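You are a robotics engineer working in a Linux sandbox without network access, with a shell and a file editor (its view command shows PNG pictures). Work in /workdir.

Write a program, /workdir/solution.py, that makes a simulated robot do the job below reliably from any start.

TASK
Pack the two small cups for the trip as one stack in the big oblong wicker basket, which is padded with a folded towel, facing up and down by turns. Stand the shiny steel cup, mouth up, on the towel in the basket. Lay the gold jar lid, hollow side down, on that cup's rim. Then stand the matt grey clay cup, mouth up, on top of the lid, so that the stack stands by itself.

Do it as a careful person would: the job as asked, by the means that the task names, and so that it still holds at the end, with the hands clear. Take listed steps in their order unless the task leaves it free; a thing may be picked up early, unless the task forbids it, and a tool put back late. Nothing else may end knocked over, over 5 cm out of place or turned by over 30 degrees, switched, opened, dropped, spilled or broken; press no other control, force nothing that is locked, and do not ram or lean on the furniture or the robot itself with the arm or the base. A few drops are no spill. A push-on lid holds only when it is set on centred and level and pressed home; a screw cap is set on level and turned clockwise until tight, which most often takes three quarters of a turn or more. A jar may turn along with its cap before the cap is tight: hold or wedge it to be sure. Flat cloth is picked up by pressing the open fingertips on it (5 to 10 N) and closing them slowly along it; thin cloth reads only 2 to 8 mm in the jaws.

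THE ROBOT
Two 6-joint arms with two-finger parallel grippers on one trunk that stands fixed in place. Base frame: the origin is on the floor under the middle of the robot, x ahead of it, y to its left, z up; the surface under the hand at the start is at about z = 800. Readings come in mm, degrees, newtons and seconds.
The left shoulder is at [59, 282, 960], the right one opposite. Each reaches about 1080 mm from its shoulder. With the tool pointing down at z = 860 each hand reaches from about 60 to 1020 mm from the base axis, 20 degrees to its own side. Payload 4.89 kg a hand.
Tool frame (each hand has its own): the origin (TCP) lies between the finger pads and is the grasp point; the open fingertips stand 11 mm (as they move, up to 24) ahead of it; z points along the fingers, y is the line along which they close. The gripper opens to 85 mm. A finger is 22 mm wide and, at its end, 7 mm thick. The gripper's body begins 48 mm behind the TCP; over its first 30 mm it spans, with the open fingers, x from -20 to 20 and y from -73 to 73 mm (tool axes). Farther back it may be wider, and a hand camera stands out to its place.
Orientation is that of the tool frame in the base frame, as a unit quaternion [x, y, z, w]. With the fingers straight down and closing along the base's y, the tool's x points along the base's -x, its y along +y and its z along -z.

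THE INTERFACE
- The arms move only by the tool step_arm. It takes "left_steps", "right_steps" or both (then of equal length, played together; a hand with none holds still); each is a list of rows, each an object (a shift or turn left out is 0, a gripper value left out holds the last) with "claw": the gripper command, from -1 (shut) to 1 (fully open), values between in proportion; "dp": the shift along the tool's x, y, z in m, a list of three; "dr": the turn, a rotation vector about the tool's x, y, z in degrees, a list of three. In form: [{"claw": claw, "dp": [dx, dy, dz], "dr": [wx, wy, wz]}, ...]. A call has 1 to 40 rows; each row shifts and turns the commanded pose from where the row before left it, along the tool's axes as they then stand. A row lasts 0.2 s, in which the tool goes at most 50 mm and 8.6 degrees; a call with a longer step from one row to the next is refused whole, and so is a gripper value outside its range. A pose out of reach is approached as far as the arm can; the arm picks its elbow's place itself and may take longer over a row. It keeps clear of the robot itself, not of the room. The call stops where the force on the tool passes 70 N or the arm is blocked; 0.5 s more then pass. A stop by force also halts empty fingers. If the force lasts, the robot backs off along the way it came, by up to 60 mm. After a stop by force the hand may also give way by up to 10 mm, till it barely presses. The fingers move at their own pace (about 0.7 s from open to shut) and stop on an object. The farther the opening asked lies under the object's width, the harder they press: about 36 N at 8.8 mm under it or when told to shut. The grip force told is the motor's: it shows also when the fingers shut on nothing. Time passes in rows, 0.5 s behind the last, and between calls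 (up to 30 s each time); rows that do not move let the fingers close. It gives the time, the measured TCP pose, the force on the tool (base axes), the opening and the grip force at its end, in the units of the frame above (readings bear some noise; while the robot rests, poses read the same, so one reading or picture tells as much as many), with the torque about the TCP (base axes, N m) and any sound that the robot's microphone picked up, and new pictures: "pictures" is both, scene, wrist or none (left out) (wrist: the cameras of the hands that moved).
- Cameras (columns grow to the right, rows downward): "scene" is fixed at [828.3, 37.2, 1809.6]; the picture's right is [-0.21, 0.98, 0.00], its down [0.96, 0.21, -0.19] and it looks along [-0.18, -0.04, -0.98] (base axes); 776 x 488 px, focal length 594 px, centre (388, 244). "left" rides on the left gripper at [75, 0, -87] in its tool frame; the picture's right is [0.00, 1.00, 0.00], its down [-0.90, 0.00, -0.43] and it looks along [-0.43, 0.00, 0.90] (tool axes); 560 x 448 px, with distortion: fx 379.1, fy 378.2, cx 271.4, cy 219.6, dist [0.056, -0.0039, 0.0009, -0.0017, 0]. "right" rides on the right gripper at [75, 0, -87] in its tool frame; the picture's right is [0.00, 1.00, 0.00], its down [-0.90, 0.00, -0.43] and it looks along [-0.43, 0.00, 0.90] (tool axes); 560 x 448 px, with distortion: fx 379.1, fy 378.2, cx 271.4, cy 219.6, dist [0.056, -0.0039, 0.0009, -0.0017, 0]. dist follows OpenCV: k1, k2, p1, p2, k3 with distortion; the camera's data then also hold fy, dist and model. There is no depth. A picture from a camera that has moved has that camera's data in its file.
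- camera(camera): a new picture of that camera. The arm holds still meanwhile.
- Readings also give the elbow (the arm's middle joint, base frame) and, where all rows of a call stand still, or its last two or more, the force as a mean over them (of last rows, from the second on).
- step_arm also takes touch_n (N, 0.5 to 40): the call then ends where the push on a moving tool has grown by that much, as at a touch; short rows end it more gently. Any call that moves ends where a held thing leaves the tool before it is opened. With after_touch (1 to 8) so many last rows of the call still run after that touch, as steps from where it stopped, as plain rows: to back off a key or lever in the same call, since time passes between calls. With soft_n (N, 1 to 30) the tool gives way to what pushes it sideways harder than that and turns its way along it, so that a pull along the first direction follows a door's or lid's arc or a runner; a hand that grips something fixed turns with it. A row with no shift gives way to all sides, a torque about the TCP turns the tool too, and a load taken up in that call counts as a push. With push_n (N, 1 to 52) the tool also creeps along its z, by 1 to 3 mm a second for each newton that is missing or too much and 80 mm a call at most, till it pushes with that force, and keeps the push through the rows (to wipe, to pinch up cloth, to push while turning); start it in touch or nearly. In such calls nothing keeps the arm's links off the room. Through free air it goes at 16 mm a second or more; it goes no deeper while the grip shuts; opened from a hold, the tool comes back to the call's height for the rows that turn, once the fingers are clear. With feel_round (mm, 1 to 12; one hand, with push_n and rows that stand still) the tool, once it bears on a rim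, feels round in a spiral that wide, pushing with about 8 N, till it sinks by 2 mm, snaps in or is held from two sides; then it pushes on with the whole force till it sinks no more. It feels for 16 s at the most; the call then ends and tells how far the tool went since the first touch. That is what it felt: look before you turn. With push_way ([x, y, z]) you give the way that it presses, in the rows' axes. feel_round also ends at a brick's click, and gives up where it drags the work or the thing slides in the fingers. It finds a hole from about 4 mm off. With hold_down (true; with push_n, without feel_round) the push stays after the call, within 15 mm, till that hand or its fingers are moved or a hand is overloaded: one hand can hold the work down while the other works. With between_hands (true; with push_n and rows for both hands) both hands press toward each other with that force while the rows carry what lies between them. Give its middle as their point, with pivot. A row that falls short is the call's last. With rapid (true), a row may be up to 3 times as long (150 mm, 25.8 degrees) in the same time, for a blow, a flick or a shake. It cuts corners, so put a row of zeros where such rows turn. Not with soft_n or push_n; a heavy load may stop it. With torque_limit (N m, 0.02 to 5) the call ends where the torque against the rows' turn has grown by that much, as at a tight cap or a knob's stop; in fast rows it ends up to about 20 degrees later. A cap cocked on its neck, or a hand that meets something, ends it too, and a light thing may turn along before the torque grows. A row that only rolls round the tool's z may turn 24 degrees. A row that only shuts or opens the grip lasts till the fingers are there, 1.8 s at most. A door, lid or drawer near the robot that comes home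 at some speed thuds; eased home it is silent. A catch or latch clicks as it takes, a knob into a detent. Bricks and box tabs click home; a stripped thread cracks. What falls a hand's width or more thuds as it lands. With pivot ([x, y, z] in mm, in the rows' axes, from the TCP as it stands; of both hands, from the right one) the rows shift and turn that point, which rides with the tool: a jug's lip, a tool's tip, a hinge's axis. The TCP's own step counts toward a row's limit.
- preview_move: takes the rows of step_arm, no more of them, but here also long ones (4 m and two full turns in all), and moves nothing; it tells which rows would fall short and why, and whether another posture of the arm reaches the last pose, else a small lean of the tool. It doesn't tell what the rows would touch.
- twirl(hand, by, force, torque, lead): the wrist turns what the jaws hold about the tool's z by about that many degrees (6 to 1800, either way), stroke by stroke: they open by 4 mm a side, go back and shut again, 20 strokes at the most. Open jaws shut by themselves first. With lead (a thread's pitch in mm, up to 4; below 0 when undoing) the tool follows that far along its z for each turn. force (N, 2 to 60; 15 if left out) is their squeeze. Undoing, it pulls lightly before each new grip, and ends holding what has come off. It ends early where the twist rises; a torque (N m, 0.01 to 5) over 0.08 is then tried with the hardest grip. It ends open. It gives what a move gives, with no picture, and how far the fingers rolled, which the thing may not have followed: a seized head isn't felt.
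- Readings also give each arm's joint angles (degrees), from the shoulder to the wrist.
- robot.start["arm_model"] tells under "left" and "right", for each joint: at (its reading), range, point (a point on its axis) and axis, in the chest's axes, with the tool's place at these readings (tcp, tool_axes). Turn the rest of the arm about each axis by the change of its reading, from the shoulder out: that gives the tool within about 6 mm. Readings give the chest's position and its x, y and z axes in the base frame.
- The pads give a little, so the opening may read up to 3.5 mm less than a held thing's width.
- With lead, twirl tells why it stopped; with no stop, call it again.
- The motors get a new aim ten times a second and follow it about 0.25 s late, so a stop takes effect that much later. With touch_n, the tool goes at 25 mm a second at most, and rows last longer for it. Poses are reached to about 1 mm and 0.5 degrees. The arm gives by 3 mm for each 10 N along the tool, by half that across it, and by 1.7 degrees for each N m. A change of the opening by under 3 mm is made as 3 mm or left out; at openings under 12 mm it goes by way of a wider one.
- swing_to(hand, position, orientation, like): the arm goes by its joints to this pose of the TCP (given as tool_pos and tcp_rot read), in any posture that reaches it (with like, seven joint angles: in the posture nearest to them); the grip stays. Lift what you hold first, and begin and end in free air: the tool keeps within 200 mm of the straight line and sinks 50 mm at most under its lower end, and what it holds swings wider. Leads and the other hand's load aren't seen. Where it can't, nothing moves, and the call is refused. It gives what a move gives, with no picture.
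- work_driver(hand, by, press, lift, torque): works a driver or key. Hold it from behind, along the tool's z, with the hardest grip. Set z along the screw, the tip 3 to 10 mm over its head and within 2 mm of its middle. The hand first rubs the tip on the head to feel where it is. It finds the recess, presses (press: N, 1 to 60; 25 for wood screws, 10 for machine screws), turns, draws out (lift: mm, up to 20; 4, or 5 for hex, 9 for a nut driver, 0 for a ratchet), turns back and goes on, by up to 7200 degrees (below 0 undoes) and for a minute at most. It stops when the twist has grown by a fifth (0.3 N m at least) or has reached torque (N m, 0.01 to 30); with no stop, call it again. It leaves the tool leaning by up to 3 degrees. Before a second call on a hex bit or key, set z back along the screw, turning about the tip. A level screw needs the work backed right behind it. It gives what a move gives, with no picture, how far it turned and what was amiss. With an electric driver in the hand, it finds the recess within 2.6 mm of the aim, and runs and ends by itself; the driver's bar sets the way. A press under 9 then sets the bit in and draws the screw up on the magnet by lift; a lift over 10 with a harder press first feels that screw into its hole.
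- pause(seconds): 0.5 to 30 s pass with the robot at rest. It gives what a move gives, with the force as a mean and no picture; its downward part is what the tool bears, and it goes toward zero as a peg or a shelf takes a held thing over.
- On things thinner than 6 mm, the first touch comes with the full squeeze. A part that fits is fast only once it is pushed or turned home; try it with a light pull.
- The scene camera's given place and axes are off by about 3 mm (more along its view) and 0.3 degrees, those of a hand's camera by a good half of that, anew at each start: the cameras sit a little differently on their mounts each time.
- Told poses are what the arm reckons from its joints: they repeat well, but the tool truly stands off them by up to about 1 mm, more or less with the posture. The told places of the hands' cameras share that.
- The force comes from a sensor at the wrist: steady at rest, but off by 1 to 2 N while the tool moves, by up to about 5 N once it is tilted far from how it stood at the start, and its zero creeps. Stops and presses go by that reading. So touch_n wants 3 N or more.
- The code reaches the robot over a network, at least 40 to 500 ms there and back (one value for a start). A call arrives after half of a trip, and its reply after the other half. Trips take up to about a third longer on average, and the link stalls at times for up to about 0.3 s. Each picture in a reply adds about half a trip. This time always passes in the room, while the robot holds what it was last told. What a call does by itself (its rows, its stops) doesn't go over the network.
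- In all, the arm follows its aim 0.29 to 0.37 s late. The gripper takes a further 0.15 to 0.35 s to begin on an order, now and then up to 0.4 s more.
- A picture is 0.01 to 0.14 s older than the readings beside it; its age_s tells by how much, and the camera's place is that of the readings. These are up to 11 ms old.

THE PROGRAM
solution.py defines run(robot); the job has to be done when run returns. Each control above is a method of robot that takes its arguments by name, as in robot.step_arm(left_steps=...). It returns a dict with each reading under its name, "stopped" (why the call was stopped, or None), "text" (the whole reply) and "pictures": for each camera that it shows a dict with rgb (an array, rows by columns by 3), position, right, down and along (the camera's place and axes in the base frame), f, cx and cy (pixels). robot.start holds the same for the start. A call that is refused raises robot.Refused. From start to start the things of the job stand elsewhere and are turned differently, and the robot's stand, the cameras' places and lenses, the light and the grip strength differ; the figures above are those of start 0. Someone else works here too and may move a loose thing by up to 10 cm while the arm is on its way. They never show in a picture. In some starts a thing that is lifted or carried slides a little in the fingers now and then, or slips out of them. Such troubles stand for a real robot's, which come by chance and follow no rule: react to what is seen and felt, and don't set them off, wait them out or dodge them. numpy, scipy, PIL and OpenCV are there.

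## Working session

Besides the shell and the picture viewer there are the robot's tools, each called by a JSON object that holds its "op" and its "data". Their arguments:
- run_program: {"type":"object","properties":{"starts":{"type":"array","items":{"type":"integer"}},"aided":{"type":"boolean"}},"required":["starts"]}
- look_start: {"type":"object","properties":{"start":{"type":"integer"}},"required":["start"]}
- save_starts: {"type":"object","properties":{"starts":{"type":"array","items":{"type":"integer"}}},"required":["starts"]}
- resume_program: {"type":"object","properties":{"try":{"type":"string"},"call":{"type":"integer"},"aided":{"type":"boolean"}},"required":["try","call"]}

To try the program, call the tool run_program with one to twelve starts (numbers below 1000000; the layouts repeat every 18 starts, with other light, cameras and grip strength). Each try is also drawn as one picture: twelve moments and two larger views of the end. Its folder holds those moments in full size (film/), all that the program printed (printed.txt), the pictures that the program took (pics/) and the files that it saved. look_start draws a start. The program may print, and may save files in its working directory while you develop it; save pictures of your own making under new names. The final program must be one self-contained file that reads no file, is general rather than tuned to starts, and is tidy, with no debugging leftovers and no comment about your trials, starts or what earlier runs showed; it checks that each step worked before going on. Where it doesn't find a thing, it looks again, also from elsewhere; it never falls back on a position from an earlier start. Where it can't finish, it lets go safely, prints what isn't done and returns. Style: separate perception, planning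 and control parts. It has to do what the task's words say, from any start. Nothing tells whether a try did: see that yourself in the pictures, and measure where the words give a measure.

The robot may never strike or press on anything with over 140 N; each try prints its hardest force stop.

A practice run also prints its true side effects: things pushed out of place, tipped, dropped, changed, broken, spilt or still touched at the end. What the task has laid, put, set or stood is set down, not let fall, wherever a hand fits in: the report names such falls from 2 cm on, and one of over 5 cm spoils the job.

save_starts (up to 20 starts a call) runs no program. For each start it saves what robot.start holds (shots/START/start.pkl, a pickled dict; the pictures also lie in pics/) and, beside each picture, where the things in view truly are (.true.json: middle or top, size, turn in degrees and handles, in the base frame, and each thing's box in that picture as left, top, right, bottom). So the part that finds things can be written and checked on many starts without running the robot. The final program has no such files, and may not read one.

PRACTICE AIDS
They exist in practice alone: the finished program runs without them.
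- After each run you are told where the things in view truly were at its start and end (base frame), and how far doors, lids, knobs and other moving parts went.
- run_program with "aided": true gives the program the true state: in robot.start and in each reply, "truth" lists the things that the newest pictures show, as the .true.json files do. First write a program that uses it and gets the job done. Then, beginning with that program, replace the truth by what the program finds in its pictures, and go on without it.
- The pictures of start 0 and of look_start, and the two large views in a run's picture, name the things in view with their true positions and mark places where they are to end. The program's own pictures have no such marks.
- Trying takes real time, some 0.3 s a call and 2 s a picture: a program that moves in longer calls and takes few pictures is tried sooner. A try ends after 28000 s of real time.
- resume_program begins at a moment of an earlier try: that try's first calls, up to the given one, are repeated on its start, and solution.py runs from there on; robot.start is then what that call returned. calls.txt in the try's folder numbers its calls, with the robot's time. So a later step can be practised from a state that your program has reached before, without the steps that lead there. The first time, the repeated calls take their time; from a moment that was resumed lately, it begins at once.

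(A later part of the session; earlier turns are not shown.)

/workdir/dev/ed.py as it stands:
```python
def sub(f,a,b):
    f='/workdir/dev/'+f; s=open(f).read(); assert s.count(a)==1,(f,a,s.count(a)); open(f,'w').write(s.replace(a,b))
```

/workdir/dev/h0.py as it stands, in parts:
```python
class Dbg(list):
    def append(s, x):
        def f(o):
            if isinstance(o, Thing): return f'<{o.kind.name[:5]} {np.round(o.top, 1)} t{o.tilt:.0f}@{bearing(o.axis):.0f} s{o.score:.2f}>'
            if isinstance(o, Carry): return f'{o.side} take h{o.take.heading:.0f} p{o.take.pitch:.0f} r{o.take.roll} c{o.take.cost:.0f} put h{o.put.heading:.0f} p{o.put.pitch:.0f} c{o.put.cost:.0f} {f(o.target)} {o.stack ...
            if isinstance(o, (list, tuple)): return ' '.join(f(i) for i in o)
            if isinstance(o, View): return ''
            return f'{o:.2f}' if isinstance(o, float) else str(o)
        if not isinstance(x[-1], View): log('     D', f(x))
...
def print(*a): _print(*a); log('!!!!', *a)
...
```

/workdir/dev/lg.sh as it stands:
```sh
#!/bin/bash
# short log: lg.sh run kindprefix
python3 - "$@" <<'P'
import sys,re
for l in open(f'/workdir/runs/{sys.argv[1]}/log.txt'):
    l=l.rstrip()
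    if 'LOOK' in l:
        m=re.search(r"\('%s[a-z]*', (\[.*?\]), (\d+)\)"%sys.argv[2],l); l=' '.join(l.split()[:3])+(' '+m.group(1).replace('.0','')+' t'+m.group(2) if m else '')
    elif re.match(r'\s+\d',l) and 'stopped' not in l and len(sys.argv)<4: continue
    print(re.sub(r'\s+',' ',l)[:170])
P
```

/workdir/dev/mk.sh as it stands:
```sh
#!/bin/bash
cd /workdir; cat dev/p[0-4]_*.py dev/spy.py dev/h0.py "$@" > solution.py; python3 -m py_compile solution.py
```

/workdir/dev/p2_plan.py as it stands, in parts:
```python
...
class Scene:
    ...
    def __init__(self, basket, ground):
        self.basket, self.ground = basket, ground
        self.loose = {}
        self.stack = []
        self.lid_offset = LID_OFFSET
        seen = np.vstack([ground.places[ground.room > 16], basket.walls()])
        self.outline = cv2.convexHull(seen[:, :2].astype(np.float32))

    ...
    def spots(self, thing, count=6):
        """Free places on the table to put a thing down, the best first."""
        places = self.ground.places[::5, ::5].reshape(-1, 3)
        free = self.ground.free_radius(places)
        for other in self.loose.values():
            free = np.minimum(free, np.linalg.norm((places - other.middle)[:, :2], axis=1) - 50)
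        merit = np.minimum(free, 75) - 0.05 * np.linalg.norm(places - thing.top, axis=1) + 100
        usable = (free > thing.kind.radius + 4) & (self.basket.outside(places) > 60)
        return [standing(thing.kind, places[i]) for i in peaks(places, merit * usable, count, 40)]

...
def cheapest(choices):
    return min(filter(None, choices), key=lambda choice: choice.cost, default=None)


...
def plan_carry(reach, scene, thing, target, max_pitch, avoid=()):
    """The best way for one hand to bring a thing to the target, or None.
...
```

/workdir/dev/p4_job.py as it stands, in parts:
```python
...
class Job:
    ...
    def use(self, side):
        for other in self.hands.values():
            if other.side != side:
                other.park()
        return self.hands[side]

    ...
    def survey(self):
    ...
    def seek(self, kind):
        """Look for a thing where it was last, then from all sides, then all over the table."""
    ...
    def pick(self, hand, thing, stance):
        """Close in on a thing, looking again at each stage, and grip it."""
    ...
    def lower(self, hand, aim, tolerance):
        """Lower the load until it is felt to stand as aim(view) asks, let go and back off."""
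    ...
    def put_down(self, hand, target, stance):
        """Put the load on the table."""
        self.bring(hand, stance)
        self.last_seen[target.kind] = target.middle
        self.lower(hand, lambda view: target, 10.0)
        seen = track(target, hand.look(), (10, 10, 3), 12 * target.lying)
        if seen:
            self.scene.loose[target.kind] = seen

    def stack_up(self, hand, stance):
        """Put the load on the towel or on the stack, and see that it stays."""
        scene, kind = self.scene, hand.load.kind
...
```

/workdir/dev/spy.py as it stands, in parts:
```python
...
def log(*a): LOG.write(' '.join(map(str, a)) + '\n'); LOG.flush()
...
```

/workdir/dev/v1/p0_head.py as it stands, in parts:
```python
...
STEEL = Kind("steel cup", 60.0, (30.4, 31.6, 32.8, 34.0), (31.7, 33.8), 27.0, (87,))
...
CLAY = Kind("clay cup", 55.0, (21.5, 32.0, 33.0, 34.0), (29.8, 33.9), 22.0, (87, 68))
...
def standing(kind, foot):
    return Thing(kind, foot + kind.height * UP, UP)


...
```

View /workdir/runs/030_start7/film.png

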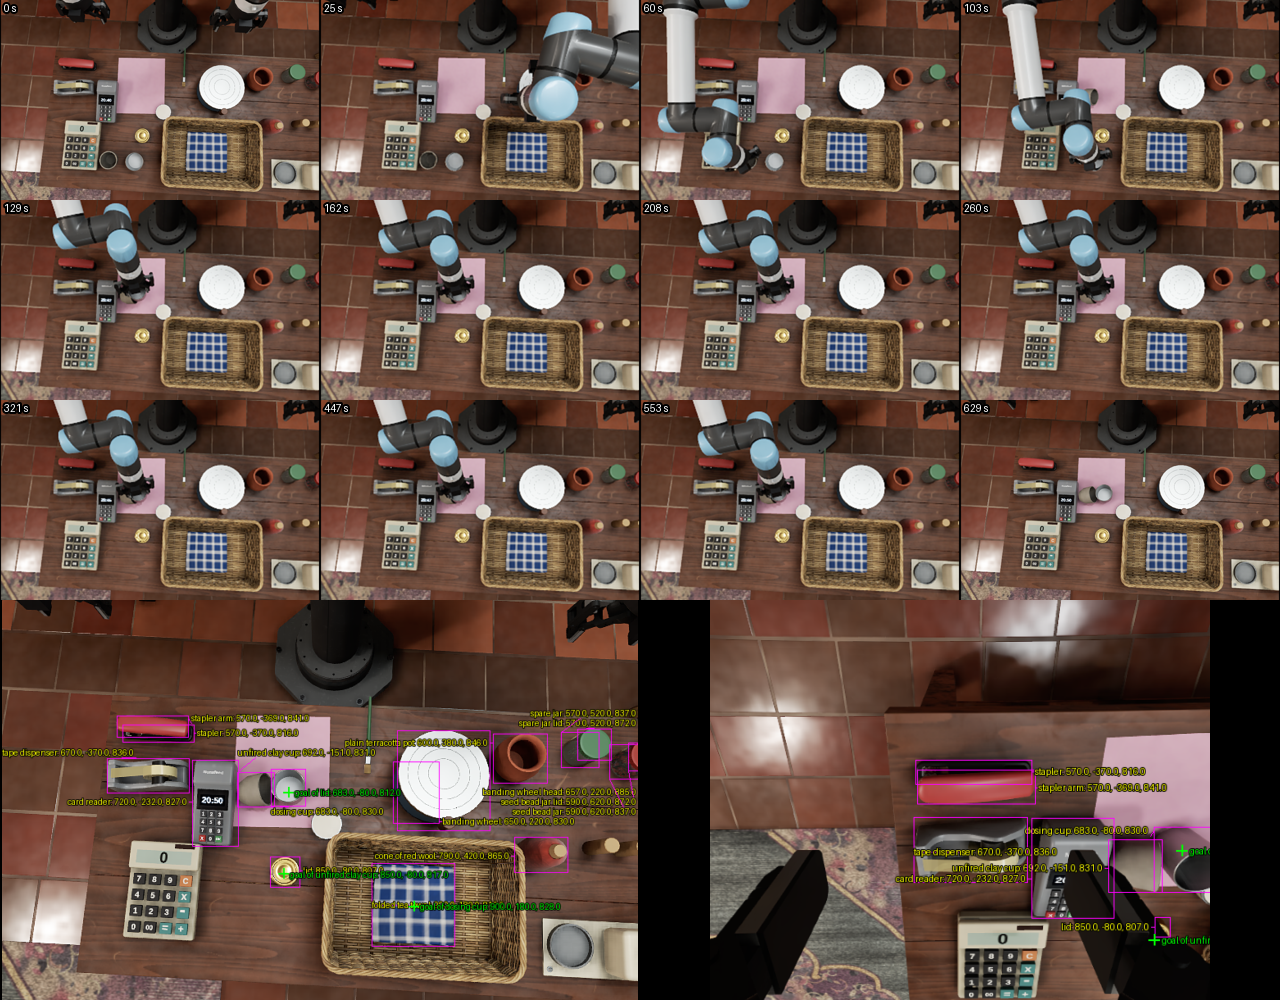

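```bash
cd /workdir; dev/lg.sh 030_start5 dos > /tmp/l5.txt; grep -n "LAY\|PLAN\|!!!!\|stopped" /tmp/l5.txt | cut -c1-190
```

```text
17:LAY clay cup [ 690. -150. 800.] mouth 106 tilt 60 pitch -60
18: D PLAN <steel [ 899.4 -102.4 859.6] t0@45 s1.35> left take h-24 p20 r0 c38 put h-57 p20 c24 <steel [845.5 185.5 885. ] t0@0 s1.00> True
25: 116.1 l 6 [871.9, -87.6, 984.4] 59.2 0.0 [0.6, 0.6, 0.5] stopped in row 6 (left hand): the held thing left the tool;
26:!!!! Setback: the steel cup slipped from the left hand
34: D PLAN <steel [1019. -147. 834.5] t86@-21 s1.10> right take h-21 p5 r26 c50 put h130 p5 c14 <steel [650.7 -87.1 833.1] t87@130 s1.00> False
41:!!!! DRAW steel cup True [ 990. -138. 866.] -20 [-100. 0. 0.]
42: 181.2 r 20 [918.9, -142.9, 872.2] 59.7 0.0 [0.4, -0.6, 0.0] stopped in row 16 (right hand): the held thing left the tool
43:!!!! Setback: the steel cup slipped from the right hand
45: D PLAN <steel [900.3 -90. 861. ] t0@25 s1.36> left take h-23 p20 r0 c53 put h-57 p20 c24 <steel [845.5 185.5 885. ] t0@0 s1.00> True
52: 216.2 l 6 [881.8, -79.4, 962.2] 60.4 0.1 [0.1, 0.1, 0.0] stopped in row 5 (left hand): the held thing left the tool;
53:!!!! Setback: the steel cup slipped from the left hand
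57: D PLAN <steel [ 917.9 -107.9 861.3] t0@-117 s1.38> right take h12 p5 r0 c17 put h16 p5 c5 <steel [ 670. -110. 860.] t0@0 s1.00> False
66: 256.3 r 6 [670.5, -109.3, 920.5] 67.2 15.6 [0.3, -0.3, -0.3] stopped in row 2 (right hand): the force on the tool changed
69: 258.2 r 5 [670.6, -109.5, 920.0] 67.2 15.7 [0.1, -0.4, -0.6] stopped in row 2 (right hand): the force on the tool changed
72: 260.2 r 5 [670.6, -109.3, 918.6] 67.2 15.9 [0.2, -0.3, -0.5] stopped in row 2 (right hand): the force on the tool changed
75:!!!! Setback: the steel cup did not come to stand where it should
80: 269.9 r 23 [638.4, -109.9, 874.8] 66.8 14.4 [-0.3, -0.4, 1.4] stopped in row 3 (right hand): the force on the tool changed
83: 271.9 r 24 [638.5, -109.9, 874.8] 66.8 14.6 [0.0, -0.6, 1.5] stopped in row 3 (right hand): the force on the tool changed
86: 274.1 r 24 [638.5, -110.0, 874.9] 66.8 14.9 [-0.1, -0.6, 1.1] stopped in row 3 (right hand): the force on the tool changed
89:!!!! Setback: the steel cup did not come to stand where it should
92: 283.0 r 6 [640.3, -108.7, 877.3] 66.8 14.4 [-0.5, -0.2, 3.4] stopped in row 6 (right hand): the force on the tool changed
95: 285.2 r 26 [639.8, -108.6, 876.1] 66.8 14.8 [-0.2, -0.4, 2.0] stopped in row 4 (right hand): the force on the tool changed
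98: 287.3 r 25 [639.9, -108.7, 874.7] 66.8 14.3 [-0.1, -0.5, -0.4] stopped in row 3 (right hand): the force on the tool changed
101:!!!! Setback: the steel cup did not come to stand where it should
106: 298.1 r 24 [639.8, -109.4, 874.0] 66.8 15.0 [-0.2, -0.3, 0.8] stopped in row 3 (right hand): the force on the tool changed
109: 300.3 r 24 [639.9, -109.3, 873.5] 66.8 14.8 [0.4, -0.2, -0.4] stopped in row 3 (right hand): the force on the tool changed
112: 302.5 r 23 [640.0, -109.2, 873.2] 66.8 15.1 [0.0, -0.1, -0.2] stopped in row 3 (right hand): the force on the tool changed
115:!!!! Setback: the steel cup did not come to stand where it should
120: 313.2 r 24 [639.8, -109.3, 872.2] 66.8 14.7 [-0.3, -0.6, -0.3] stopped in row 4 (right hand): the force on the tool changed
123: 318.3 r 22 [640.2, -108.9, 848.5] 66.8 14.2 [0.2, -0.6, 0.3] stopped in row 18 (right hand): the force on the tool change
128: D PLAN <steel [ 638.1 -110.3 860.6] t0@-37 s1.44> left take h-33 p0 r0 c0 put h-7 p0 c0 <steel [845.5 185.5 885. ] t0@0 s1.00> True
140: 364.4 l 24 [845.4, 186.6, 875.4] 66.8 16.0 [0.2, -0.4, 0.4] stopped in row 19 (left hand): the force on the tool changed
146: D PLAN <gold [800.2 -81.3 813.5] t0@-101 s1.11> left take h45 p0 r0 c25 put h-7 p0 c0 <gold [846.1 195.4 899.3] t0@0 s1.00> True
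159: 404.9 l 24 [846.8, 196.1, 908.4] 60.4 17.1 [0.4, -0.1, 0.3] stopped in row 21 (left hand): the force on the tool changed
169: D PLAN <clay [ 677.2 -139.1 841.8] t67@157 s1.14> right take h-23 p25 r0 c32 put h-4 p-42 c47 <clay [ 640. -110. 855.] t0@0 s1.00> False
174: 463.1 r 8 [694.2, -145.5, 843.4] 84.8 0.0 [0.8, -0.9, 1.4] stopped in row 8 (right hand): the force on the tool changed
175:!!!! Setback: the fingers met something on their way to the clay cup
181: D PLAN <clay [ 677.8 -138.8 844.4] t67@158 s1.14> right take h-22 p25 r-8 c38 put h6 p-42 c46 <clay [ 640. -110. 855.] t0@0 s1.00> False
192: 542.2 r 24 [646.0, -109.1, 837.6] 65.6 15.5 [1.4, 0.1, 2.2] stopped in row 19 (right hand): the force on the tool change
197: D PLAN <clay [ 640.3 -109.3 854.6] t0@-60 s1.66> left take h-33 p0 r0 c0 put h-6 p0 c0 <clay [847.6 196.5 952.4] t0@0 s1.00> True
210: 588.4 l 24 [847.5, 197.0, 948.0] 66.0 15.6 [1.2, -0.9, 0.9] stopped in row 17 (left hand): the force on the tool changed
218:!!!! done
```

View /workdir/runs/030_start5/film.png

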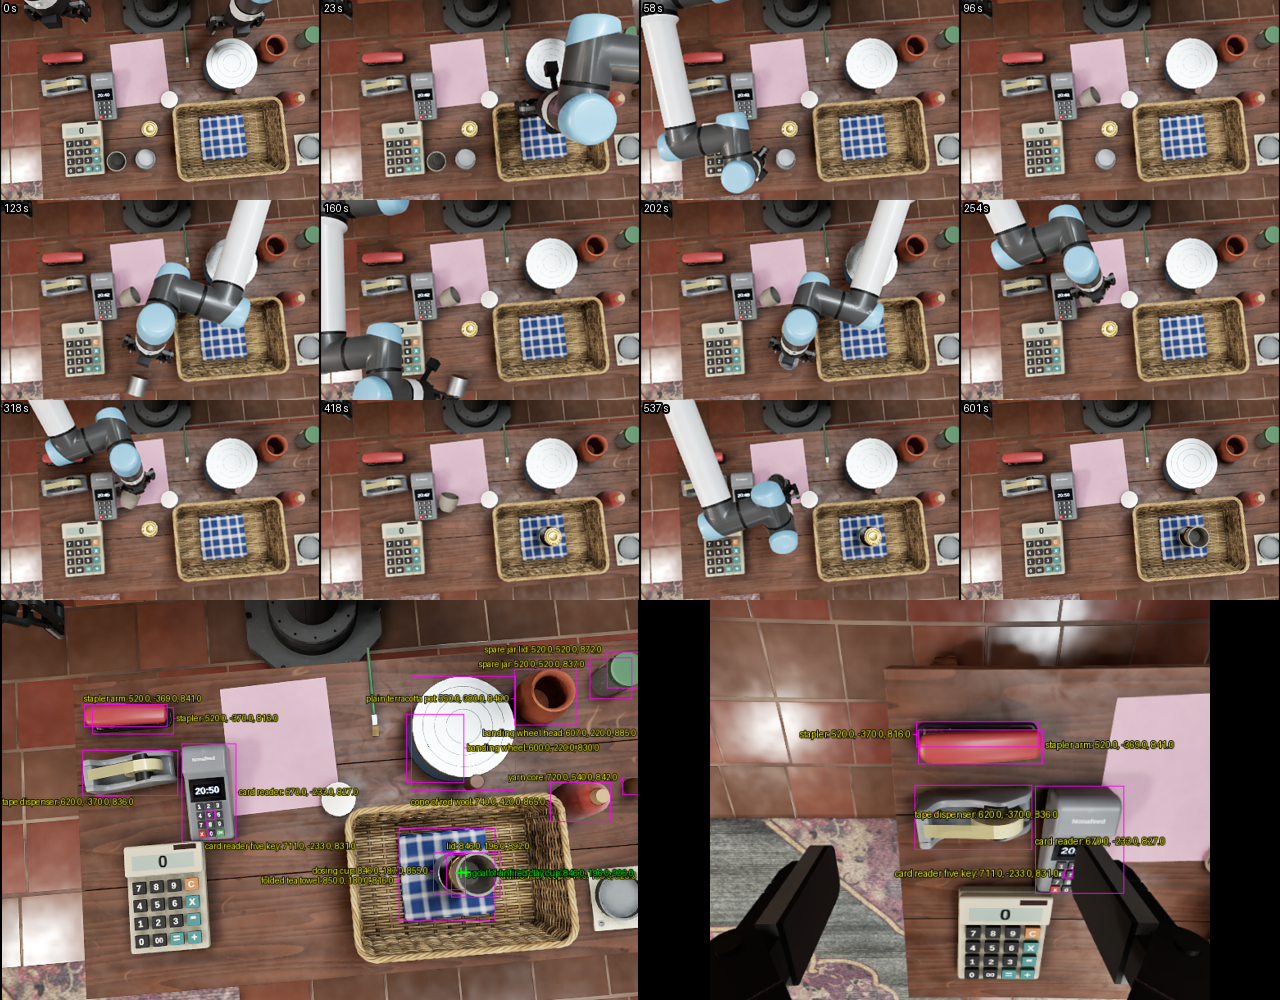

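```bash
cd /workdir; cat > /tmp/edit.py <<'E'
exec(open('/workdir/dev/ed.py').read())
sub('p2_plan.py', '''        self.stack = []
        self.lid_offset''', '''        self.stack = []
        self.blocked = []   # places on the table that turned out not to be free
        self.lid_offset''')
sub('p2_plan.py', '''        for other in self.loose.values():
            free = np.minimum(free, np.linalg.norm((places - other.middle)[:, :2], axis=1) - 50)
''', '''        for taken in [other.middle for other in self.loose.values()] + self.blocked:
            free = np.minimum(free, np.linalg.norm((places - taken)[:, :2], axis=1) - 50)
''')
sub('p4_job.py', '''        self.lower(hand, lambda view: target, 10.0)
''', '''        try:
            self.lower(hand, lambda view: target, 10.0)
        except Setback:
            if hand.holds:
                self.scene.blocked.append(target.middle)
            raise
''')
E
python3 /tmp/edit.py; dev/mk.sh /tmp/s_edge.py
```

```text
(no output)
```

{"op": "run_program", "data": {"starts": [7,5], "aided": true}}

```text
start 7: the program ran to its end; ended at 373 s after 169 calls; force stops 0; side effects: none; picture: runs/031_start7/film.png
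truly, at the start (base frame, mm): dosing cup middle [950.0, -100.0, 830.0], turned 0.0 degrees; folded tea towel middle [900.0, 180.0, 816.0], turned 0.0 degrees; lid middle [850.0, -80.0, 807.0], turned 0.0 degrees; unfired clay cup middle [950.0, -200.0, 828.0], turned 0.0 degrees; banding wheel head middle [657.0, 220.0, 885.0], turned to -0.0 degrees (shut 0.0, open 360.0); stapler arm middle [570.0, -369.0, 841.0], turned to -0.0 degrees (shut 0.0, open 9.0); stapler middle [570.0, -370.0, 816.0], turned 90.0 degrees; card reader middle [720.0, -233.0, 827.0], turned 90.0 degrees; banding wheel middle [650.0, 220.0, 830.0], turned 90.0 degrees; tape dispenser middle [670.0, -370.0, 836.0], turned 95.0 degrees; slip brush middle [553.0, 80.0, 804.0], turned 0.0 degrees; plain terracotta pot middle [600.0, 380.0, 846.0], turned 0.0 degrees; sheet of wrapping paper middle [640.0, -100.0, 800.0], its own corners [[763.0, -196.0, 800.0], [756.0, 4.0, 800.0], [517.0, -4.0, 801.0], [524.0, -204.0, 800.0]], 100% lying open; card reader five key middle [761.0, -233.0, 831.0], slid to -0.0 (shut 0.0, open 2.0); card reader cancel key middle [793.0, -249.0, 825.0], slid to -0.0 (shut 0.0, open 2.0); card reader enter key middle [793.0, -216.0, 825.0], slid to -0.0 (shut 0.0, open 2.0)
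truly, at the end (base frame, mm): dosing cup middle [897.0, 186.0, 855.0], turned 27.0 degrees; folded tea towel middle [900.0, 180.0, 816.0], turned 0.0 degrees; lid middle [896.0, 196.0, 892.0], turned -22.0 degrees; unfired clay cup middle [896.0, 198.0, 926.0], turned 152.0 degrees; spare jar lid middle [570.0, 520.0, 872.0], turned -90.0 degrees; stapler arm middle [570.0, -369.0, 841.0], turned to -0.0 degrees (shut 0.0, open 9.0); plain terracotta pot middle [600.0, 380.0, 846.0], turned 0.0 degrees; spare jar middle [570.0, 520.0, 837.0], turned -90.0 degrees; stapler middle [570.0, -370.0, 816.0], turned 90.0 degrees; banding wheel head middle [657.0, 220.0, 885.0], turned to -0.0 degrees (shut 0.0, open 360.0); seed bead jar lid middle [590.0, 620.0, 872.0], turned -90.0 degrees; tape dispenser middle [670.0, -370.0, 836.0], turned 95.0 degrees; seed bead jar middle [590.0, 620.0, 837.0], turned -90.0 degrees; banding wheel middle [650.0, 220.0, 830.0], turned 90.0 degrees; card reader middle [719.0, -237.0, 827.0], turned 91.0 degrees; cone of red wool middle [790.0, 420.0, 865.0], turned 0.0 degrees
truly, parts that move: banding wheel head turns from 0 (shut) to 360 (open) degrees: -0 at the start, -0 to -0 on the way, -0 at the end; stapler arm turns from 0 (shut) to 9 (open) degrees: -0 at the start, -0 to -0 on the way, -0 at the end; card reader five key slides from 0 (shut) to 2 (open) mm: -0 at the start, -0 to -0 on the way, -0 at the end; card reader cancel key slides from 0 (shut) to 2 (open) mm: -0 at the start, -0 to -0 on the way, -0 at the end; card reader enter key slides from 0 (shut) to 2 (open) mm: -0 at the start, -0 to -0 on the way, -0 at the end; calculator 8 key slides from 0 (shut) to 3 (open) mm: -0 at the start, -0 to -0 on the way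, -0 at the end; calculator 9 key slides from 0 (shut) to 3 (open) mm: -0 at the start, -0 to -0 on the way, -0 at the end; calculator 7 key slides from 0 (shut) to 3 (open) mm: -0 at the start, -0 to -0 on the way, -0 at the end
done

start 5: the program ran to its end; ended at 417 s after 198 calls; force stops 0; side effects: none; picture: runs/031_start5/film.png
truly, at the start (base frame, mm): dosing cup middle [900.0, -100.0, 830.0], turned 0.0 degrees; folded tea towel middle [850.0, 180.0, 816.0], turned 0.0 degrees; lid middle [800.0, -80.0, 807.0], turned 0.0 degrees; unfired clay cup middle [900.0, -200.0, 828.0], turned 0.0 degrees; banding wheel head middle [607.0, 220.0, 885.0], turned to -0.0 degrees (shut 0.0, open 360.0); banding wheel middle [600.0, 220.0, 830.0], turned 90.0 degrees; slip brush middle [503.0, 80.0, 804.0], turned 0.0 degrees; plain terracotta pot middle [550.0, 380.0, 846.0], turned 0.0 degrees; stapler arm middle [520.0, -369.0, 841.0], turned to -0.0 degrees (shut 0.0, open 9.0); stapler middle [520.0, -370.0, 816.0], turned 90.0 degrees; card reader middle [670.0, -233.0, 827.0], turned 90.0 degrees; tape dispenser middle [620.0, -370.0, 836.0], turned 95.0 degrees; white slip tin middle [700.0, 0.0, 809.0], turned 0.0 degrees; card reader five key middle [711.0, -233.0, 831.0], slid to -0.0 (shut 0.0, open 2.0); sheet of wrapping paper middle [590.0, -100.0, 800.0], its own corners [[713.0, -196.0, 800.0], [706.0, 4.0, 800.0], [467.0, -4.0, 801.0], [474.0, -204.0, 800.0]], 100% lying open; cone of red wool middle [740.0, 420.0, 865.0], turned 0.0 degrees
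truly, at the end (base frame, mm): dosing cup middle [847.0, 186.0, 855.0], turned -32.0 degrees; folded tea towel middle [850.0, 180.0, 816.0], turned 0.0 degrees; lid middle [848.0, 197.0, 892.0], turned 55.0 degrees; unfired clay cup middle [848.0, 198.0, 926.0], turned 149.0 degrees; spare jar lid middle [520.0, 520.0, 872.0], turned -90.0 degrees; stapler arm middle [520.0, -369.0, 841.0], turned to -0.0 degrees (shut 0.0, open 9.0); plain terracotta pot middle [550.0, 380.0, 846.0], turned 0.0 degrees; spare jar middle [520.0, 520.0, 837.0], turned -90.0 degrees; stapler middle [520.0, -370.0, 816.0], turned 90.0 degrees; banding wheel head middle [607.0, 220.0, 885.0], turned to -0.0 degrees (shut 0.0, open 360.0); tape dispenser middle [620.0, -370.0, 836.0], turned 95.0 degrees; cone of red wool middle [740.0, 420.0, 865.0], turned 0.0 degrees; banding wheel middle [600.0, 220.0, 830.0], turned 90.0 degrees; card reader middle [670.0, -233.0, 827.0], turned 90.0 degrees; yarn core middle [720.0, 540.0, 842.0], turned 0.0 degrees; card reader five key middle [711.0, -233.0, 831.0], slid to -0.0 (shut 0.0, open 2.0)
truly, parts that move: banding wheel head turns from 0 (shut) to 360 (open) degrees: -0 at the start, -0 to -0 on the way, -0 at the end; stapler arm turns from 0 (shut) to 9 (open) degrees: -0 at the start, -0 to -0 on the way, -0 at the end; card reader five key slides from 0 (shut) to 2 (open) mm: -0 at the start, -0 to -0 on the way, -0 at the end; card reader cancel key slides from 0 (shut) to 2 (open) mm: -0 at the start, -0 to -0 on the way, -0 at the end; card reader enter key slides from 0 (shut) to 2 (open) mm: -0 at the start, -0 to -0 on the way, -0 at the end; calculator 8 key slides from 0 (shut) to 3 (open) mm: -0 at the start, -0 to -0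 on the way, -0 at the end; calculator 9 key slides from 0 (shut) to 3 (open) mm: -0 at the start, -0 to -0 on the way, -0 at the end; calculator 7 key slides from 0 (shut) to 3 (open) mm: -0 at the start, -0 to -0 on the way, -0 at the end
Setback: the lid tipped into the cup's mouth
done
```

```bash
cd /workdir; for s in 7 5; do echo == $s; dev/lg.sh 031_start$s dos > /tmp/l.txt; grep -n "LAY\|PLAN\|!!!!\|stopped\|PUT" /tmp/l.txt | cut -c1-190; done
```

```text
== 7
17: 82.0 r 5 [761.1, -85.9, 857.6] 64.4 18.2 [-0.3, -1.5, -2.4] stopped in row 5 (right hand): the force on the tool changed
18:LAY clay cup [750. -70. 800.] mouth -55 tilt 60 pitch -50
19: D PLAN <steel [948.3 -98.3 862.2] t0@-153 s1.70> right take h12 p15 r0 c17 put h16 p15 c15 <steel [ 680. -100. 860.] t0@0 s1.00> False
30: 128.7 r 24 [679.8, -99.4, 851.6] 67.3 23.4 [0.6, -0.1, -0.5] stopped in row 20 (right hand): the force on the tool change
35: D PLAN <steel [679.1 -99.8 861.5] t0@-156 s1.55> left take h-30 p5 r0 c5 put h-7 p5 c5 <steel [896.5 187. 885. ] t0@0 s1.00> True
47: 176.1 l 24 [897.1, 186.1, 875.1] 67.3 23.6 [1.7, 0.9, 0.8] stopped in row 22 (left hand): the force on the tool changed
52: D PUT <steel [896.5 187. 885. ] t0@0 s1.00> <steel [896.4 186.8 884.4] t1@90 s1.31>
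53: D PLAN <gold [849.9 -80.7 812.7] t0@-97 s1.22> left take h16 p15 r0 c31 put h-6 p15 c15 <gold [896.4 196.2 898.4] t0@0 s1.00> True
66: 217.5 l 24 [892.0, 196.8, 908.2] 61.0 24.3 [0.0, 0.8, 1.4] stopped in row 22 (left hand): the force on the tool changed
70: D PUT <gold [897.3 197.1 898.4] t0@0 s1.00> <gold [896.3 196.2 897.6] t1@-102 s1.08> <steel [896.3 187.8 884.4] t1@90 s1.31>
76: D PLAN <clay [ 764.4 -112.9 831.2] t87@-60 s1.26> right take h120 p35 r0 c46 put h-35 p-52 c65 <clay [ 680. -110. 855.] t0@0 s1.00> False
87: 309.4 r 24 [685.2, -113.6, 835.6] 66.2 19.1 [-1.3, -0.4, -1.0] stopped in row 19 (right hand): the force on the tool change
92: D PLAN <clay [ 680.3 -110.2 854.6] t0@110 s2.04> left take h-31 p5 r0 c5 put h-6 p5 c5 <clay [896.3 198. 952.6] t0@0 s1.00> True
105: 359.6 l 24 [896.0, 198.2, 947.5] 67.3 25.0 [1.3, -0.1, 0.2] stopped in row 21 (left hand): the force on the tool changed
110: D PUT <clay [895.3 198.1 952.6] t0@0 s1.00> <clay [895.5 198.6 952.7] t1@103 s1.41> <gold [895.4 196.5 897.6] t1@-102 s1.08>
113:!!!! done
== 5
17:LAY clay cup [ 680. -150. 800.] mouth 106 tilt 60 pitch -60
18: D PLAN <steel [ 899.1 -102.9 860. ] t0@-92 s1.34> left take h-24 p20 r0 c37 put h-57 p20 c24 <steel [847. 185.5 885. ] t0@0 s1.00> True
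30: 132.7 l 24 [846.4, 186.8, 875.3] 66.0 15.3 [-0.5, -0.4, 0.9] stopped in row 21 (left hand): the force on the tool changed
35: D PUT <steel [847. 185.5 885. ] t0@0 s1.00> <steel [846.1 185.8 884.6] t0@88 s1.36>
36: D PLAN <gold [799.4 -82. 813.9] t0@-148 s1.11> left take h34 p5 r0 c23 put h-7 p5 c5 <gold [846.1 195.2 898.6] t0@0 s1.00> True
49: 175.8 l 22 [846.6, 195.4, 910.3] 60.0 15.1 [0.2, -0.6, 1.5] stopped in row 20 (left hand): the force on the tool changed
52: 181.7 l 12 [844.9, 194.0, 911.4] 60.0 14.5 [0.3, -0.6, 1.1] stopped in row 7 (left hand): the force on the tool changed
56: D PUT <gold [846.7 193.9 898.6] t0@0 s1.00> <gold [847.8 182.4 893. ] t33@-84 s1.20> <steel [845.6 184.6 884.6] t0@88 s1.36>
57:!!!! Setback: the lid tipped into the cup's mouth
60: D PLAN <gold [847.8 182.4 893. ] t33@-84 s1.20> left take h-84 p0 r0 c6 put h-32 p0 c0 <gold [ 640. -100. 814.] t0@0 s1.00> False
73: 231.7 l 25 [637.3, -97.2, 840.3] 60.4 15.7 [0.1, -0.1, 0.8] stopped in row 23 (left hand): the force on the tool changed
80: D PLAN <gold [630.3 -92.3 812.8] t0@-102 s0.64> left take h-32 p0 r0 c0 put h-6 p0 c0 <gold [845.8 196.2 898.8] t0@0 s1.00> True
93: 272.7 l 24 [848.0, 196.9, 907.9] 61.2 21.3 [0.7, 0.2, 0.7] stopped in row 20 (left hand): the force on the tool changed
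97: D PUT <gold [848.5 197.3 898.8] t0@0 s1.00> <gold [848. 196. 898.1] t1@-99 s1.15> <steel [847.3 186.4 884.8] t2@172 s1.10>
103: D PLAN <clay [ 664.5 -130.8 842.4] t67@115 s1.09> right take h-65 p25 r0 c31 put h-4 p-42 c46 <clay [ 650. -110. 855.] t0@0 s1.00> False
114: 358.5 r 24 [658.6, -111.0, 838.2] 66.5 14.8 [-0.1, 0.1, 3.7] stopped in row 20 (right hand): the force on the tool change
119: D PLAN <clay [ 650.4 -111.7 854.6] t0@-178 s1.63> left take h-32 p0 r0 c0 put h-6 p0 c0 <clay [848.1 197.2 953.1] t0@0 s1.00> True
132: 404.1 l 24 [848.2, 197.0, 948.4] 66.8 16.1 [0.4, -0.3, 0.9] stopped in row 19 (left hand): the force on the tool changed
137: D PUT <clay [848. 197.8 953.1] t0@0 s1.00> <clay [848.1 197.5 953. ] t2@101 s1.58> <gold [848. 197.2 898.1] t1@-99 s1.15>
140:!!!! done
```

```bash
cd /workdir; cat > /tmp/s_block.py <<'E'

def prepare(spy, job):
    job.survey()
    sc = job.scene
    spot = sc.spots(sc.loose[STEEL])[0]
    for _ in range(4):
        try:
            thing = sc.loose.pop(CLAY, None) or job.seek(CLAY)
            job.last_seen[CLAY] = thing.middle
            target = standing(CLAY, spot.foot + [0, -30, 0])
            plan = cheapest(plan_carry(h.reach, sc, thing, target, 30) for h in job.hands.values())
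            hand = job.use(plan.side); job.pick(hand, thing, plan.take); job.put_down(hand, target, plan.put)
            sc.loose.pop(CLAY, None); log('BLOCK', np.round(spot.foot)); return
        except Setback as s:
            print('prep setback', s)
            for h in job.hands.values(): job.free(h)
E
dev/mk.sh /tmp/s_block.py; dev/lg.sh 031_start5 lid all > /tmp/l.txt; n=$(grep -n "PLAN <gold" /tmp/l.txt | head -1 | cut -d: -f1); sed -n "$n,$((n+42))p" /tmp/l.txt | cut -c1-150; dev/lg.sh 031_start5 dos | sed -n 43,56p | grep LOOK
```

```text
 D PLAN <gold [799.4 -82. 813.9] t0@-148 s1.11> left take h34 p5 r0 c23 put h-7 p5 c5 <gold [846.1 195.2 898.6] t0@0 s1.00> True
 140.7 l 2 [832.6, 207.6, 989.7] 85.2 0.1 [-0.7, 0.1, -0.2]
 144.9 l 16 [777.0, -78.0, 990.2] 85.2 0.0 [1.2, 0.4, 0.9]
 146.8 l 5 [792.0, -85.9, 893.5] 85.2 0.0 [1.0, -0.1, 0.7]
LOOK 19 pick [800, -80, 807] t0
 D <gold [801. -81.2 813. ] t0@-39 s1.24> 1.00
 149.9 l 7 [796.8, -83.0, 862.7] 85.2 0.2 [0.5, -0.1, 1.4]
LOOK 20 pick [800, -80, 807] t0
 D <gold [800.2 -81.7 813.3] t0@-69 s1.24> 1.00
 153.2 l 8 [798.5, -81.0, 822.9] 85.2 0.1 [0.6, -0.5, 0.7]
LOOK 21 pick [800, -80, 807] t0
 D <gold [800.8 -81.9 813.4] t0@-53 s1.12> 1.00
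 156.5 l 1 [798.5, -80.9, 823.3] 61.2 21.3 [0.8, -0.6, 1.0]
 157.7 l 1 [798.5, -80.9, 823.3] 61.2 20.7 [0.5, -0.5, 0.8]
 159.1 l 2 [798.8, -80.7, 834.8] 61.2 21.3 [0.6, -0.1, -0.3]
 162.0 l 6 [784.7, -75.1, 975.9] 60.4 16.5 [0.3, 0.1, 0.1]
 165.5 l 12 [845.4, 196.6, 977.0] 60.0 14.9 [0.5, 0.0, 0.0]
LOOK 22 look-at-load [846, 196, 961] t0
 D <gold [846.7 195. 965.5] t0@145 s1.13> 0.72
 D <steel [845.7 184.5 884.3] t0@88 s1.33> 0.67
 168.9 l 5 [845.4, 195.2, 934.6] 60.0 14.8 [0.2, -0.7, 0.6]
LOOK 23 look-at-load [847, 195, 916] t1
 D <gold [846.2 193.8 922. ] t1@-5 s1.19> 0.75
 D <steel [845.6 184.6 884.2] t0@88 s0.93> 0.47
 171.0 l 1 [845.4, 195.2, 934.6] 60.0 15.0 [0.4, -0.8, 0.7]
 175.8 l 22 [846.6, 195.4, 910.3] 60.0 15.1 [0.2, -0.6, 1.5] stopped in row 20 (left hand): the force on the tool changed
LOOK 24 look-at-load [848, 195, 892] t0
 D <gold [848.4 195.1 897.8] t0@-1 s1.12> 0.75
 178.1 l 3 [846.5, 194.7, 919.4] 60.0 15.0 [0.6, -0.2, -0.2]
 179.3 l 1 [845.3, 193.8, 918.9] 60.0 14.8 [0.8, -0.4, -0.1]
 181.7 l 12 [844.9, 194.0, 911.4] 60.0 14.5 [0.3, -0.6, 1.1] stopped in row 7 (left hand): the force on the tool changed
LOOK 25 look-at-load [846, 194, 892] t1
 D <gold [846.5 193.6 898.2] t1@-114 s1.11> 0.75
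 184.2 l 1 [844.8, 194.0, 911.4] 85.2 0.1 [0.2, -0.3, 0.8]
 185.5 l 1 [844.9, 194.0, 911.4] 85.2 0.0 [0.2, -0.5, 0.9]
 187.5 l 5 [838.9, 194.4, 981.4] 85.2 0.0 [0.5, -0.2, 0.5]
LOOK 26 stack-up [847, 187, 889] t33
 D PUT <gold [846.7 193.9 898.6] t0@0 s1.00> <gold [847.8 182.4 893. ] t33@-84 s1.20> <steel [845.6 184.6 884.6] t0@88 s1.36>
!!!! Setback: the lid tipped into the cup's mouth
 191.1 l 1 [838.5, 194.5, 989.7] 85.2 0.0 [0.3, -0.1, 0.2]
 192.7 l 3 [775.3, 193.5, 1090.6] 85.2 0.1 [0.2, -0.4, -0.6]
LOOK 27 check-stack [847, 187, 889] t33
 D <steel [845.8 185.3 884.8] t2@172 s1.10> 1.00
LOOK 22 look-at-load [847, 186, 855] t0
LOOK 23 look-at-load [847, 186, 855] t0
LOOK 24 look-at-load [847, 186, 855] t0
LOOK 25 look-at-load [847, 186, 855] t0
LOOK 26 stack-up [847, 186, 855] t0
```

{"op": "run_program", "data": {"starts": [7], "aided": true}}

```text
start 7: the program ran to its end; ended at 128 s after 56 calls; force stops 0; side effects: raw cup tipped; picture: runs/032_start7/film.png
truly, at the start (base frame, mm): dosing cup middle [950.0, -100.0, 830.0], turned 0.0 degrees; folded tea towel middle [900.0, 180.0, 816.0], turned 0.0 degrees; lid middle [850.0, -80.0, 807.0], turned 0.0 degrees; unfired clay cup middle [950.0, -200.0, 828.0], turned 0.0 degrees; banding wheel head middle [657.0, 220.0, 885.0], turned to -0.0 degrees (shut 0.0, open 360.0); stapler arm middle [570.0, -369.0, 841.0], turned to -0.0 degrees (shut 0.0, open 9.0); stapler middle [570.0, -370.0, 816.0], turned 90.0 degrees; card reader middle [720.0, -233.0, 827.0], turned 90.0 degrees; banding wheel middle [650.0, 220.0, 830.0], turned 90.0 degrees; tape dispenser middle [670.0, -370.0, 836.0], turned 95.0 degrees; slip brush middle [553.0, 80.0, 804.0], turned 0.0 degrees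; plain terracotta pot middle [600.0, 380.0, 846.0], turned 0.0 degrees; sheet of wrapping paper middle [640.0, -100.0, 800.0], its own corners [[763.0, -196.0, 800.0], [756.0, 4.0, 800.0], [517.0, -4.0, 801.0], [524.0, -204.0, 800.0]], 100% lying open; card reader five key middle [761.0, -233.0, 831.0], slid to -0.0 (shut 0.0, open 2.0); card reader cancel key middle [793.0, -249.0, 825.0], slid to -0.0 (shut 0.0, open 2.0); card reader enter key middle [793.0, -216.0, 825.0], slid to -0.0 (shut 0.0, open 2.0)
truly, at the end (base frame, mm): dosing cup middle [950.0, -100.0, 830.0], turned 0.0 degrees; folded tea towel middle [900.0, 180.0, 816.0], turned 0.0 degrees; lid middle [850.0, -80.0, 807.0], turned 0.0 degrees; unfired clay cup middle [1012.0, -169.0, 831.0], turned -49.0 degrees; white slip tin middle [750.0, 0.0, 809.0], turned 0.0 degrees; wicker basket middle [900.0, 180.0, 865.0], turned 90.0 degrees; card reader enter key middle [793.0, -216.0, 825.0], slid to -0.0 (shut 0.0, open 2.0); sheet of wrapping paper middle [640.0, -100.0, 800.0], its own corners [[763.0, -196.0, 800.0], [756.0, 4.0, 800.0], [517.0, -4.0, 801.0], [524.0, -204.0, 800.0]], 100% lying open; banding wheel head middle [657.0, 220.0, 885.0], turned to -0.0 degrees (shut 0.0, open 360.0); card reader five key middle [761.0, -233.0, 831.0], slid to -0.0 (shut 0.0, open 2.0); spare jar lid middle [570.0, 520.0, 872.0], turned -90.0 degrees; card reader cancel key middle [793.0, -249.0, 825.0], slid to -0.0 (shut 0.0, open 2.0); plain terracotta pot middle [600.0, 380.0, 846.0], turned 0.0 degrees; card reader middle [720.0, -233.0, 827.0], turned 90.0 degrees; slip brush middle [553.0, 80.0, 804.0], turned 0.0 degrees; banding wheel middle [650.0, 220.0, 830.0], turned 90.0 degrees
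truly, parts that move: banding wheel head turns from 0 (shut) to 360 (open) degrees: -0 at the start, -0 to -0 on the way, -0 at the end; stapler arm turns from 0 (shut) to 9 (open) degrees: -0 at the start, -0 to -0 on the way, -0 at the end; card reader five key slides from 0 (shut) to 2 (open) mm: -0 at the start, -0 to -0 on the way, -0 at the end; card reader cancel key slides from 0 (shut) to 2 (open) mm: -0 at the start, -0 to -0 on the way, -0 at the end; card reader enter key slides from 0 (shut) to 2 (open) mm: -0 at the start, -0 to -0 on the way, -0 at the end; calculator 8 key slides from 0 (shut) to 3 (open) mm: -0 at the start, -0 to -0 on the way, -0 at the end; calculator 9 key slides from 0 (shut) to 3 (open) mm: -0 at the start, -0 to -0 on the way, -0 at the end; calculator 7 key slides from 0 (shut) to 3 (open) mm: -0 at the start, -0 to -0 on the way, -0 at the end
prep setback the clay cup slipped from the right hand
prep setback the clay cup is no longer where it was seen
CRASH AttributeError("'NoneType' object has no attribute 'side'") 1396
```

```bash
cd /workdir; sed -n 1396p solution.py; tail -3 runs/032_start7/calls.txt; dev/lg.sh 032_start7 unf | grep -v "look-over" | tail -32 | cut -c1-170
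```

```text
            hand = job.use(plan.side); job.pick(hand, thing, plan.take); job.put_down(hand, target, plan.put)
54 111.7 s step_arm
55 112.1 s camera
56 127.2 s camera
LOOK 9 pick [950, -200, 828] t0
 D <clay [ 950.6 -199.8 856. ] t0@59 s1.94> 1.00
LOOK 10 pick [950, -200, 828] t0
 D <clay [ 949.6 -199.4 855.9] t0@84 s1.84> 1.00
LOOK 11 pick [950, -200, 828] t0
 D <clay [ 949.6 -199.2 855.8] t0@172 s1.66> 1.00
 64.5 r 3 [950.1, -199.2, 930.0] 60.3 0.0 [0.5, -0.1, -0.8] stopped in row 3 (right hand): the held thing left the tool;
!!!! prep setback the clay cup slipped from the right hand
LOOK 12 seek [1012, -169, 831] t87
LOOK 13 seek [1012, -169, 831] t87
LOOK 14 seek [1012, -169, 831] t87
LOOK 15 seek [1012, -169, 831] t87
LOOK 16 pick [1012, -169, 831] t87
 D <clay [953. -99.8 857.4] t0@-76 s0.79> 1.00
!!!! prep setback the clay cup is no longer where it was seen
LOOK 17 seek [1012, -169, 831] t87
LOOK 18 seek [1012, -169, 831] t87
LOOK 19 seek [1012, -169, 831] t87
LOOK 20 seek [1012, -169, 831] t87
 D <clay [1036. -154.1 831.8] t88@32 s0.99> 1.21
Traceback (most recent call last):
 File "solution.py", line 1379, in run
 try: prepare(spy, job); undone = job.run(); print(undone or 'done')
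 ~~~~~~~^^^^^^^^^^
 File "solution.py", line 1396, in prepare
 hand = job.use(plan.side); job.pick(hand, thing, plan.take); job.put_down(hand, target, plan.put)
 ^^^^^^^^^
AttributeError: 'NoneType' object has no attribute 'side'

!!!! CRASH AttributeError("'NoneType' object has no attribute 'side'") 1396
EYE [array([ 0.21782276, -2.6006259 , -0.6270356 ]), array([0.3725352 , 2.67777144, 0.19773903])]
LOOK 21 end [1012, -169, 831] t87
```

{"op": "run_program", "data": {"starts": [7], "aided": true}}

```text
start 7: the program ran to its end; ended at 341 s after 181 calls; force stops 0; side effects: none; picture: runs/033_start7/film.png
truly, at the start (base frame, mm): dosing cup middle [950.0, -100.0, 830.0], turned 0.0 degrees; folded tea towel middle [900.0, 180.0, 816.0], turned 0.0 degrees; lid middle [850.0, -80.0, 807.0], turned 0.0 degrees; unfired clay cup middle [950.0, -200.0, 828.0], turned 0.0 degrees; banding wheel head middle [657.0, 220.0, 885.0], turned to -0.0 degrees (shut 0.0, open 360.0); stapler arm middle [570.0, -369.0, 841.0], turned to -0.0 degrees (shut 0.0, open 9.0); stapler middle [570.0, -370.0, 816.0], turned 90.0 degrees; card reader middle [720.0, -233.0, 827.0], turned 90.0 degrees; banding wheel middle [650.0, 220.0, 830.0], turned 90.0 degrees; tape dispenser middle [670.0, -370.0, 836.0], turned 95.0 degrees; slip brush middle [553.0, 80.0, 804.0], turned 0.0 degrees; plain terracotta pot middle [600.0, 380.0, 846.0], turned 0.0 degrees; sheet of wrapping paper middle [640.0, -100.0, 800.0], its own corners [[763.0, -196.0, 800.0], [756.0, 4.0, 800.0], [517.0, -4.0, 801.0], [524.0, -204.0, 800.0]], 100% lying open; card reader five key middle [761.0, -233.0, 831.0], slid to -0.0 (shut 0.0, open 2.0); card reader cancel key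 middle [793.0, -249.0, 825.0], slid to -0.0 (shut 0.0, open 2.0); card reader enter key middle [793.0, -216.0, 825.0], slid to -0.0 (shut 0.0, open 2.0)
truly, at the end (base frame, mm): dosing cup middle [896.0, 188.0, 855.0], turned 37.0 degrees; folded tea towel middle [900.0, 180.0, 816.0], turned 0.0 degrees; lid middle [896.0, 198.0, 892.0], turned -24.0 degrees; unfired clay cup middle [897.0, 200.0, 926.0], turned 48.0 degrees; spare jar lid middle [570.0, 520.0, 872.0], turned -90.0 degrees; stapler arm middle [570.0, -369.0, 841.0], turned to -0.0 degrees (shut 0.0, open 9.0); plain terracotta pot middle [600.0, 380.0, 846.0], turned 0.0 degrees; spare jar middle [570.0, 520.0, 837.0], turned -90.0 degrees; stapler middle [570.0, -370.0, 816.0], turned 90.0 degrees; banding wheel head middle [657.0, 220.0, 885.0], turned to -0.0 degrees (shut 0.0, open 360.0); seed bead jar lid middle [590.0, 620.0, 872.0], turned -90.0 degrees; tape dispenser middle [670.0, -370.0, 836.0], turned 95.0 degrees; seed bead jar middle [590.0, 620.0, 837.0], turned -90.0 degrees; banding wheel middle [650.0, 220.0, 830.0], turned 90.0 degrees; card reader middle [720.0, -233.0, 827.0], turned 90.0 degrees; cone of red wool middle [790.0, 420.0, 865.0], turned 0.0 degrees
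truly, parts that move: banding wheel head turns from 0 (shut) to 360 (open) degrees: -0 at the start, -0 to -0 on the way, -0 at the end; stapler arm turns from 0 (shut) to 9 (open) degrees: -0 at the start, -0 to -0 on the way, -0 at the end; card reader five key slides from 0 (shut) to 2 (open) mm: -0 at the start, -0 to -0 on the way, -0 at the end; card reader cancel key slides from 0 (shut) to 2 (open) mm: -0 at the start, -0 to -0 on the way, -0 at the end; card reader enter key slides from 0 (shut) to 2 (open) mm: -0 at the start, -0 to -0 on the way, -0 at the end; calculator 8 key slides from 0 (shut) to 3 (open) mm: -0 at the start, -0 to -0 on the way, -0 at the end; calculator 9 key slides from 0 (shut) to 3 (open) mm: -0 at the start, -0 to -0 on the way, -0 at the end; calculator 7 key slides from 0 (shut) to 3 (open) mm: -0 at the start, -0 to -0 on the way, -0 at the end
prep setback the clay cup is no longer where it was seen
Setback: the steel cup did not come to stand where it should
Setback: the steel cup slipped from the left hand
done
```

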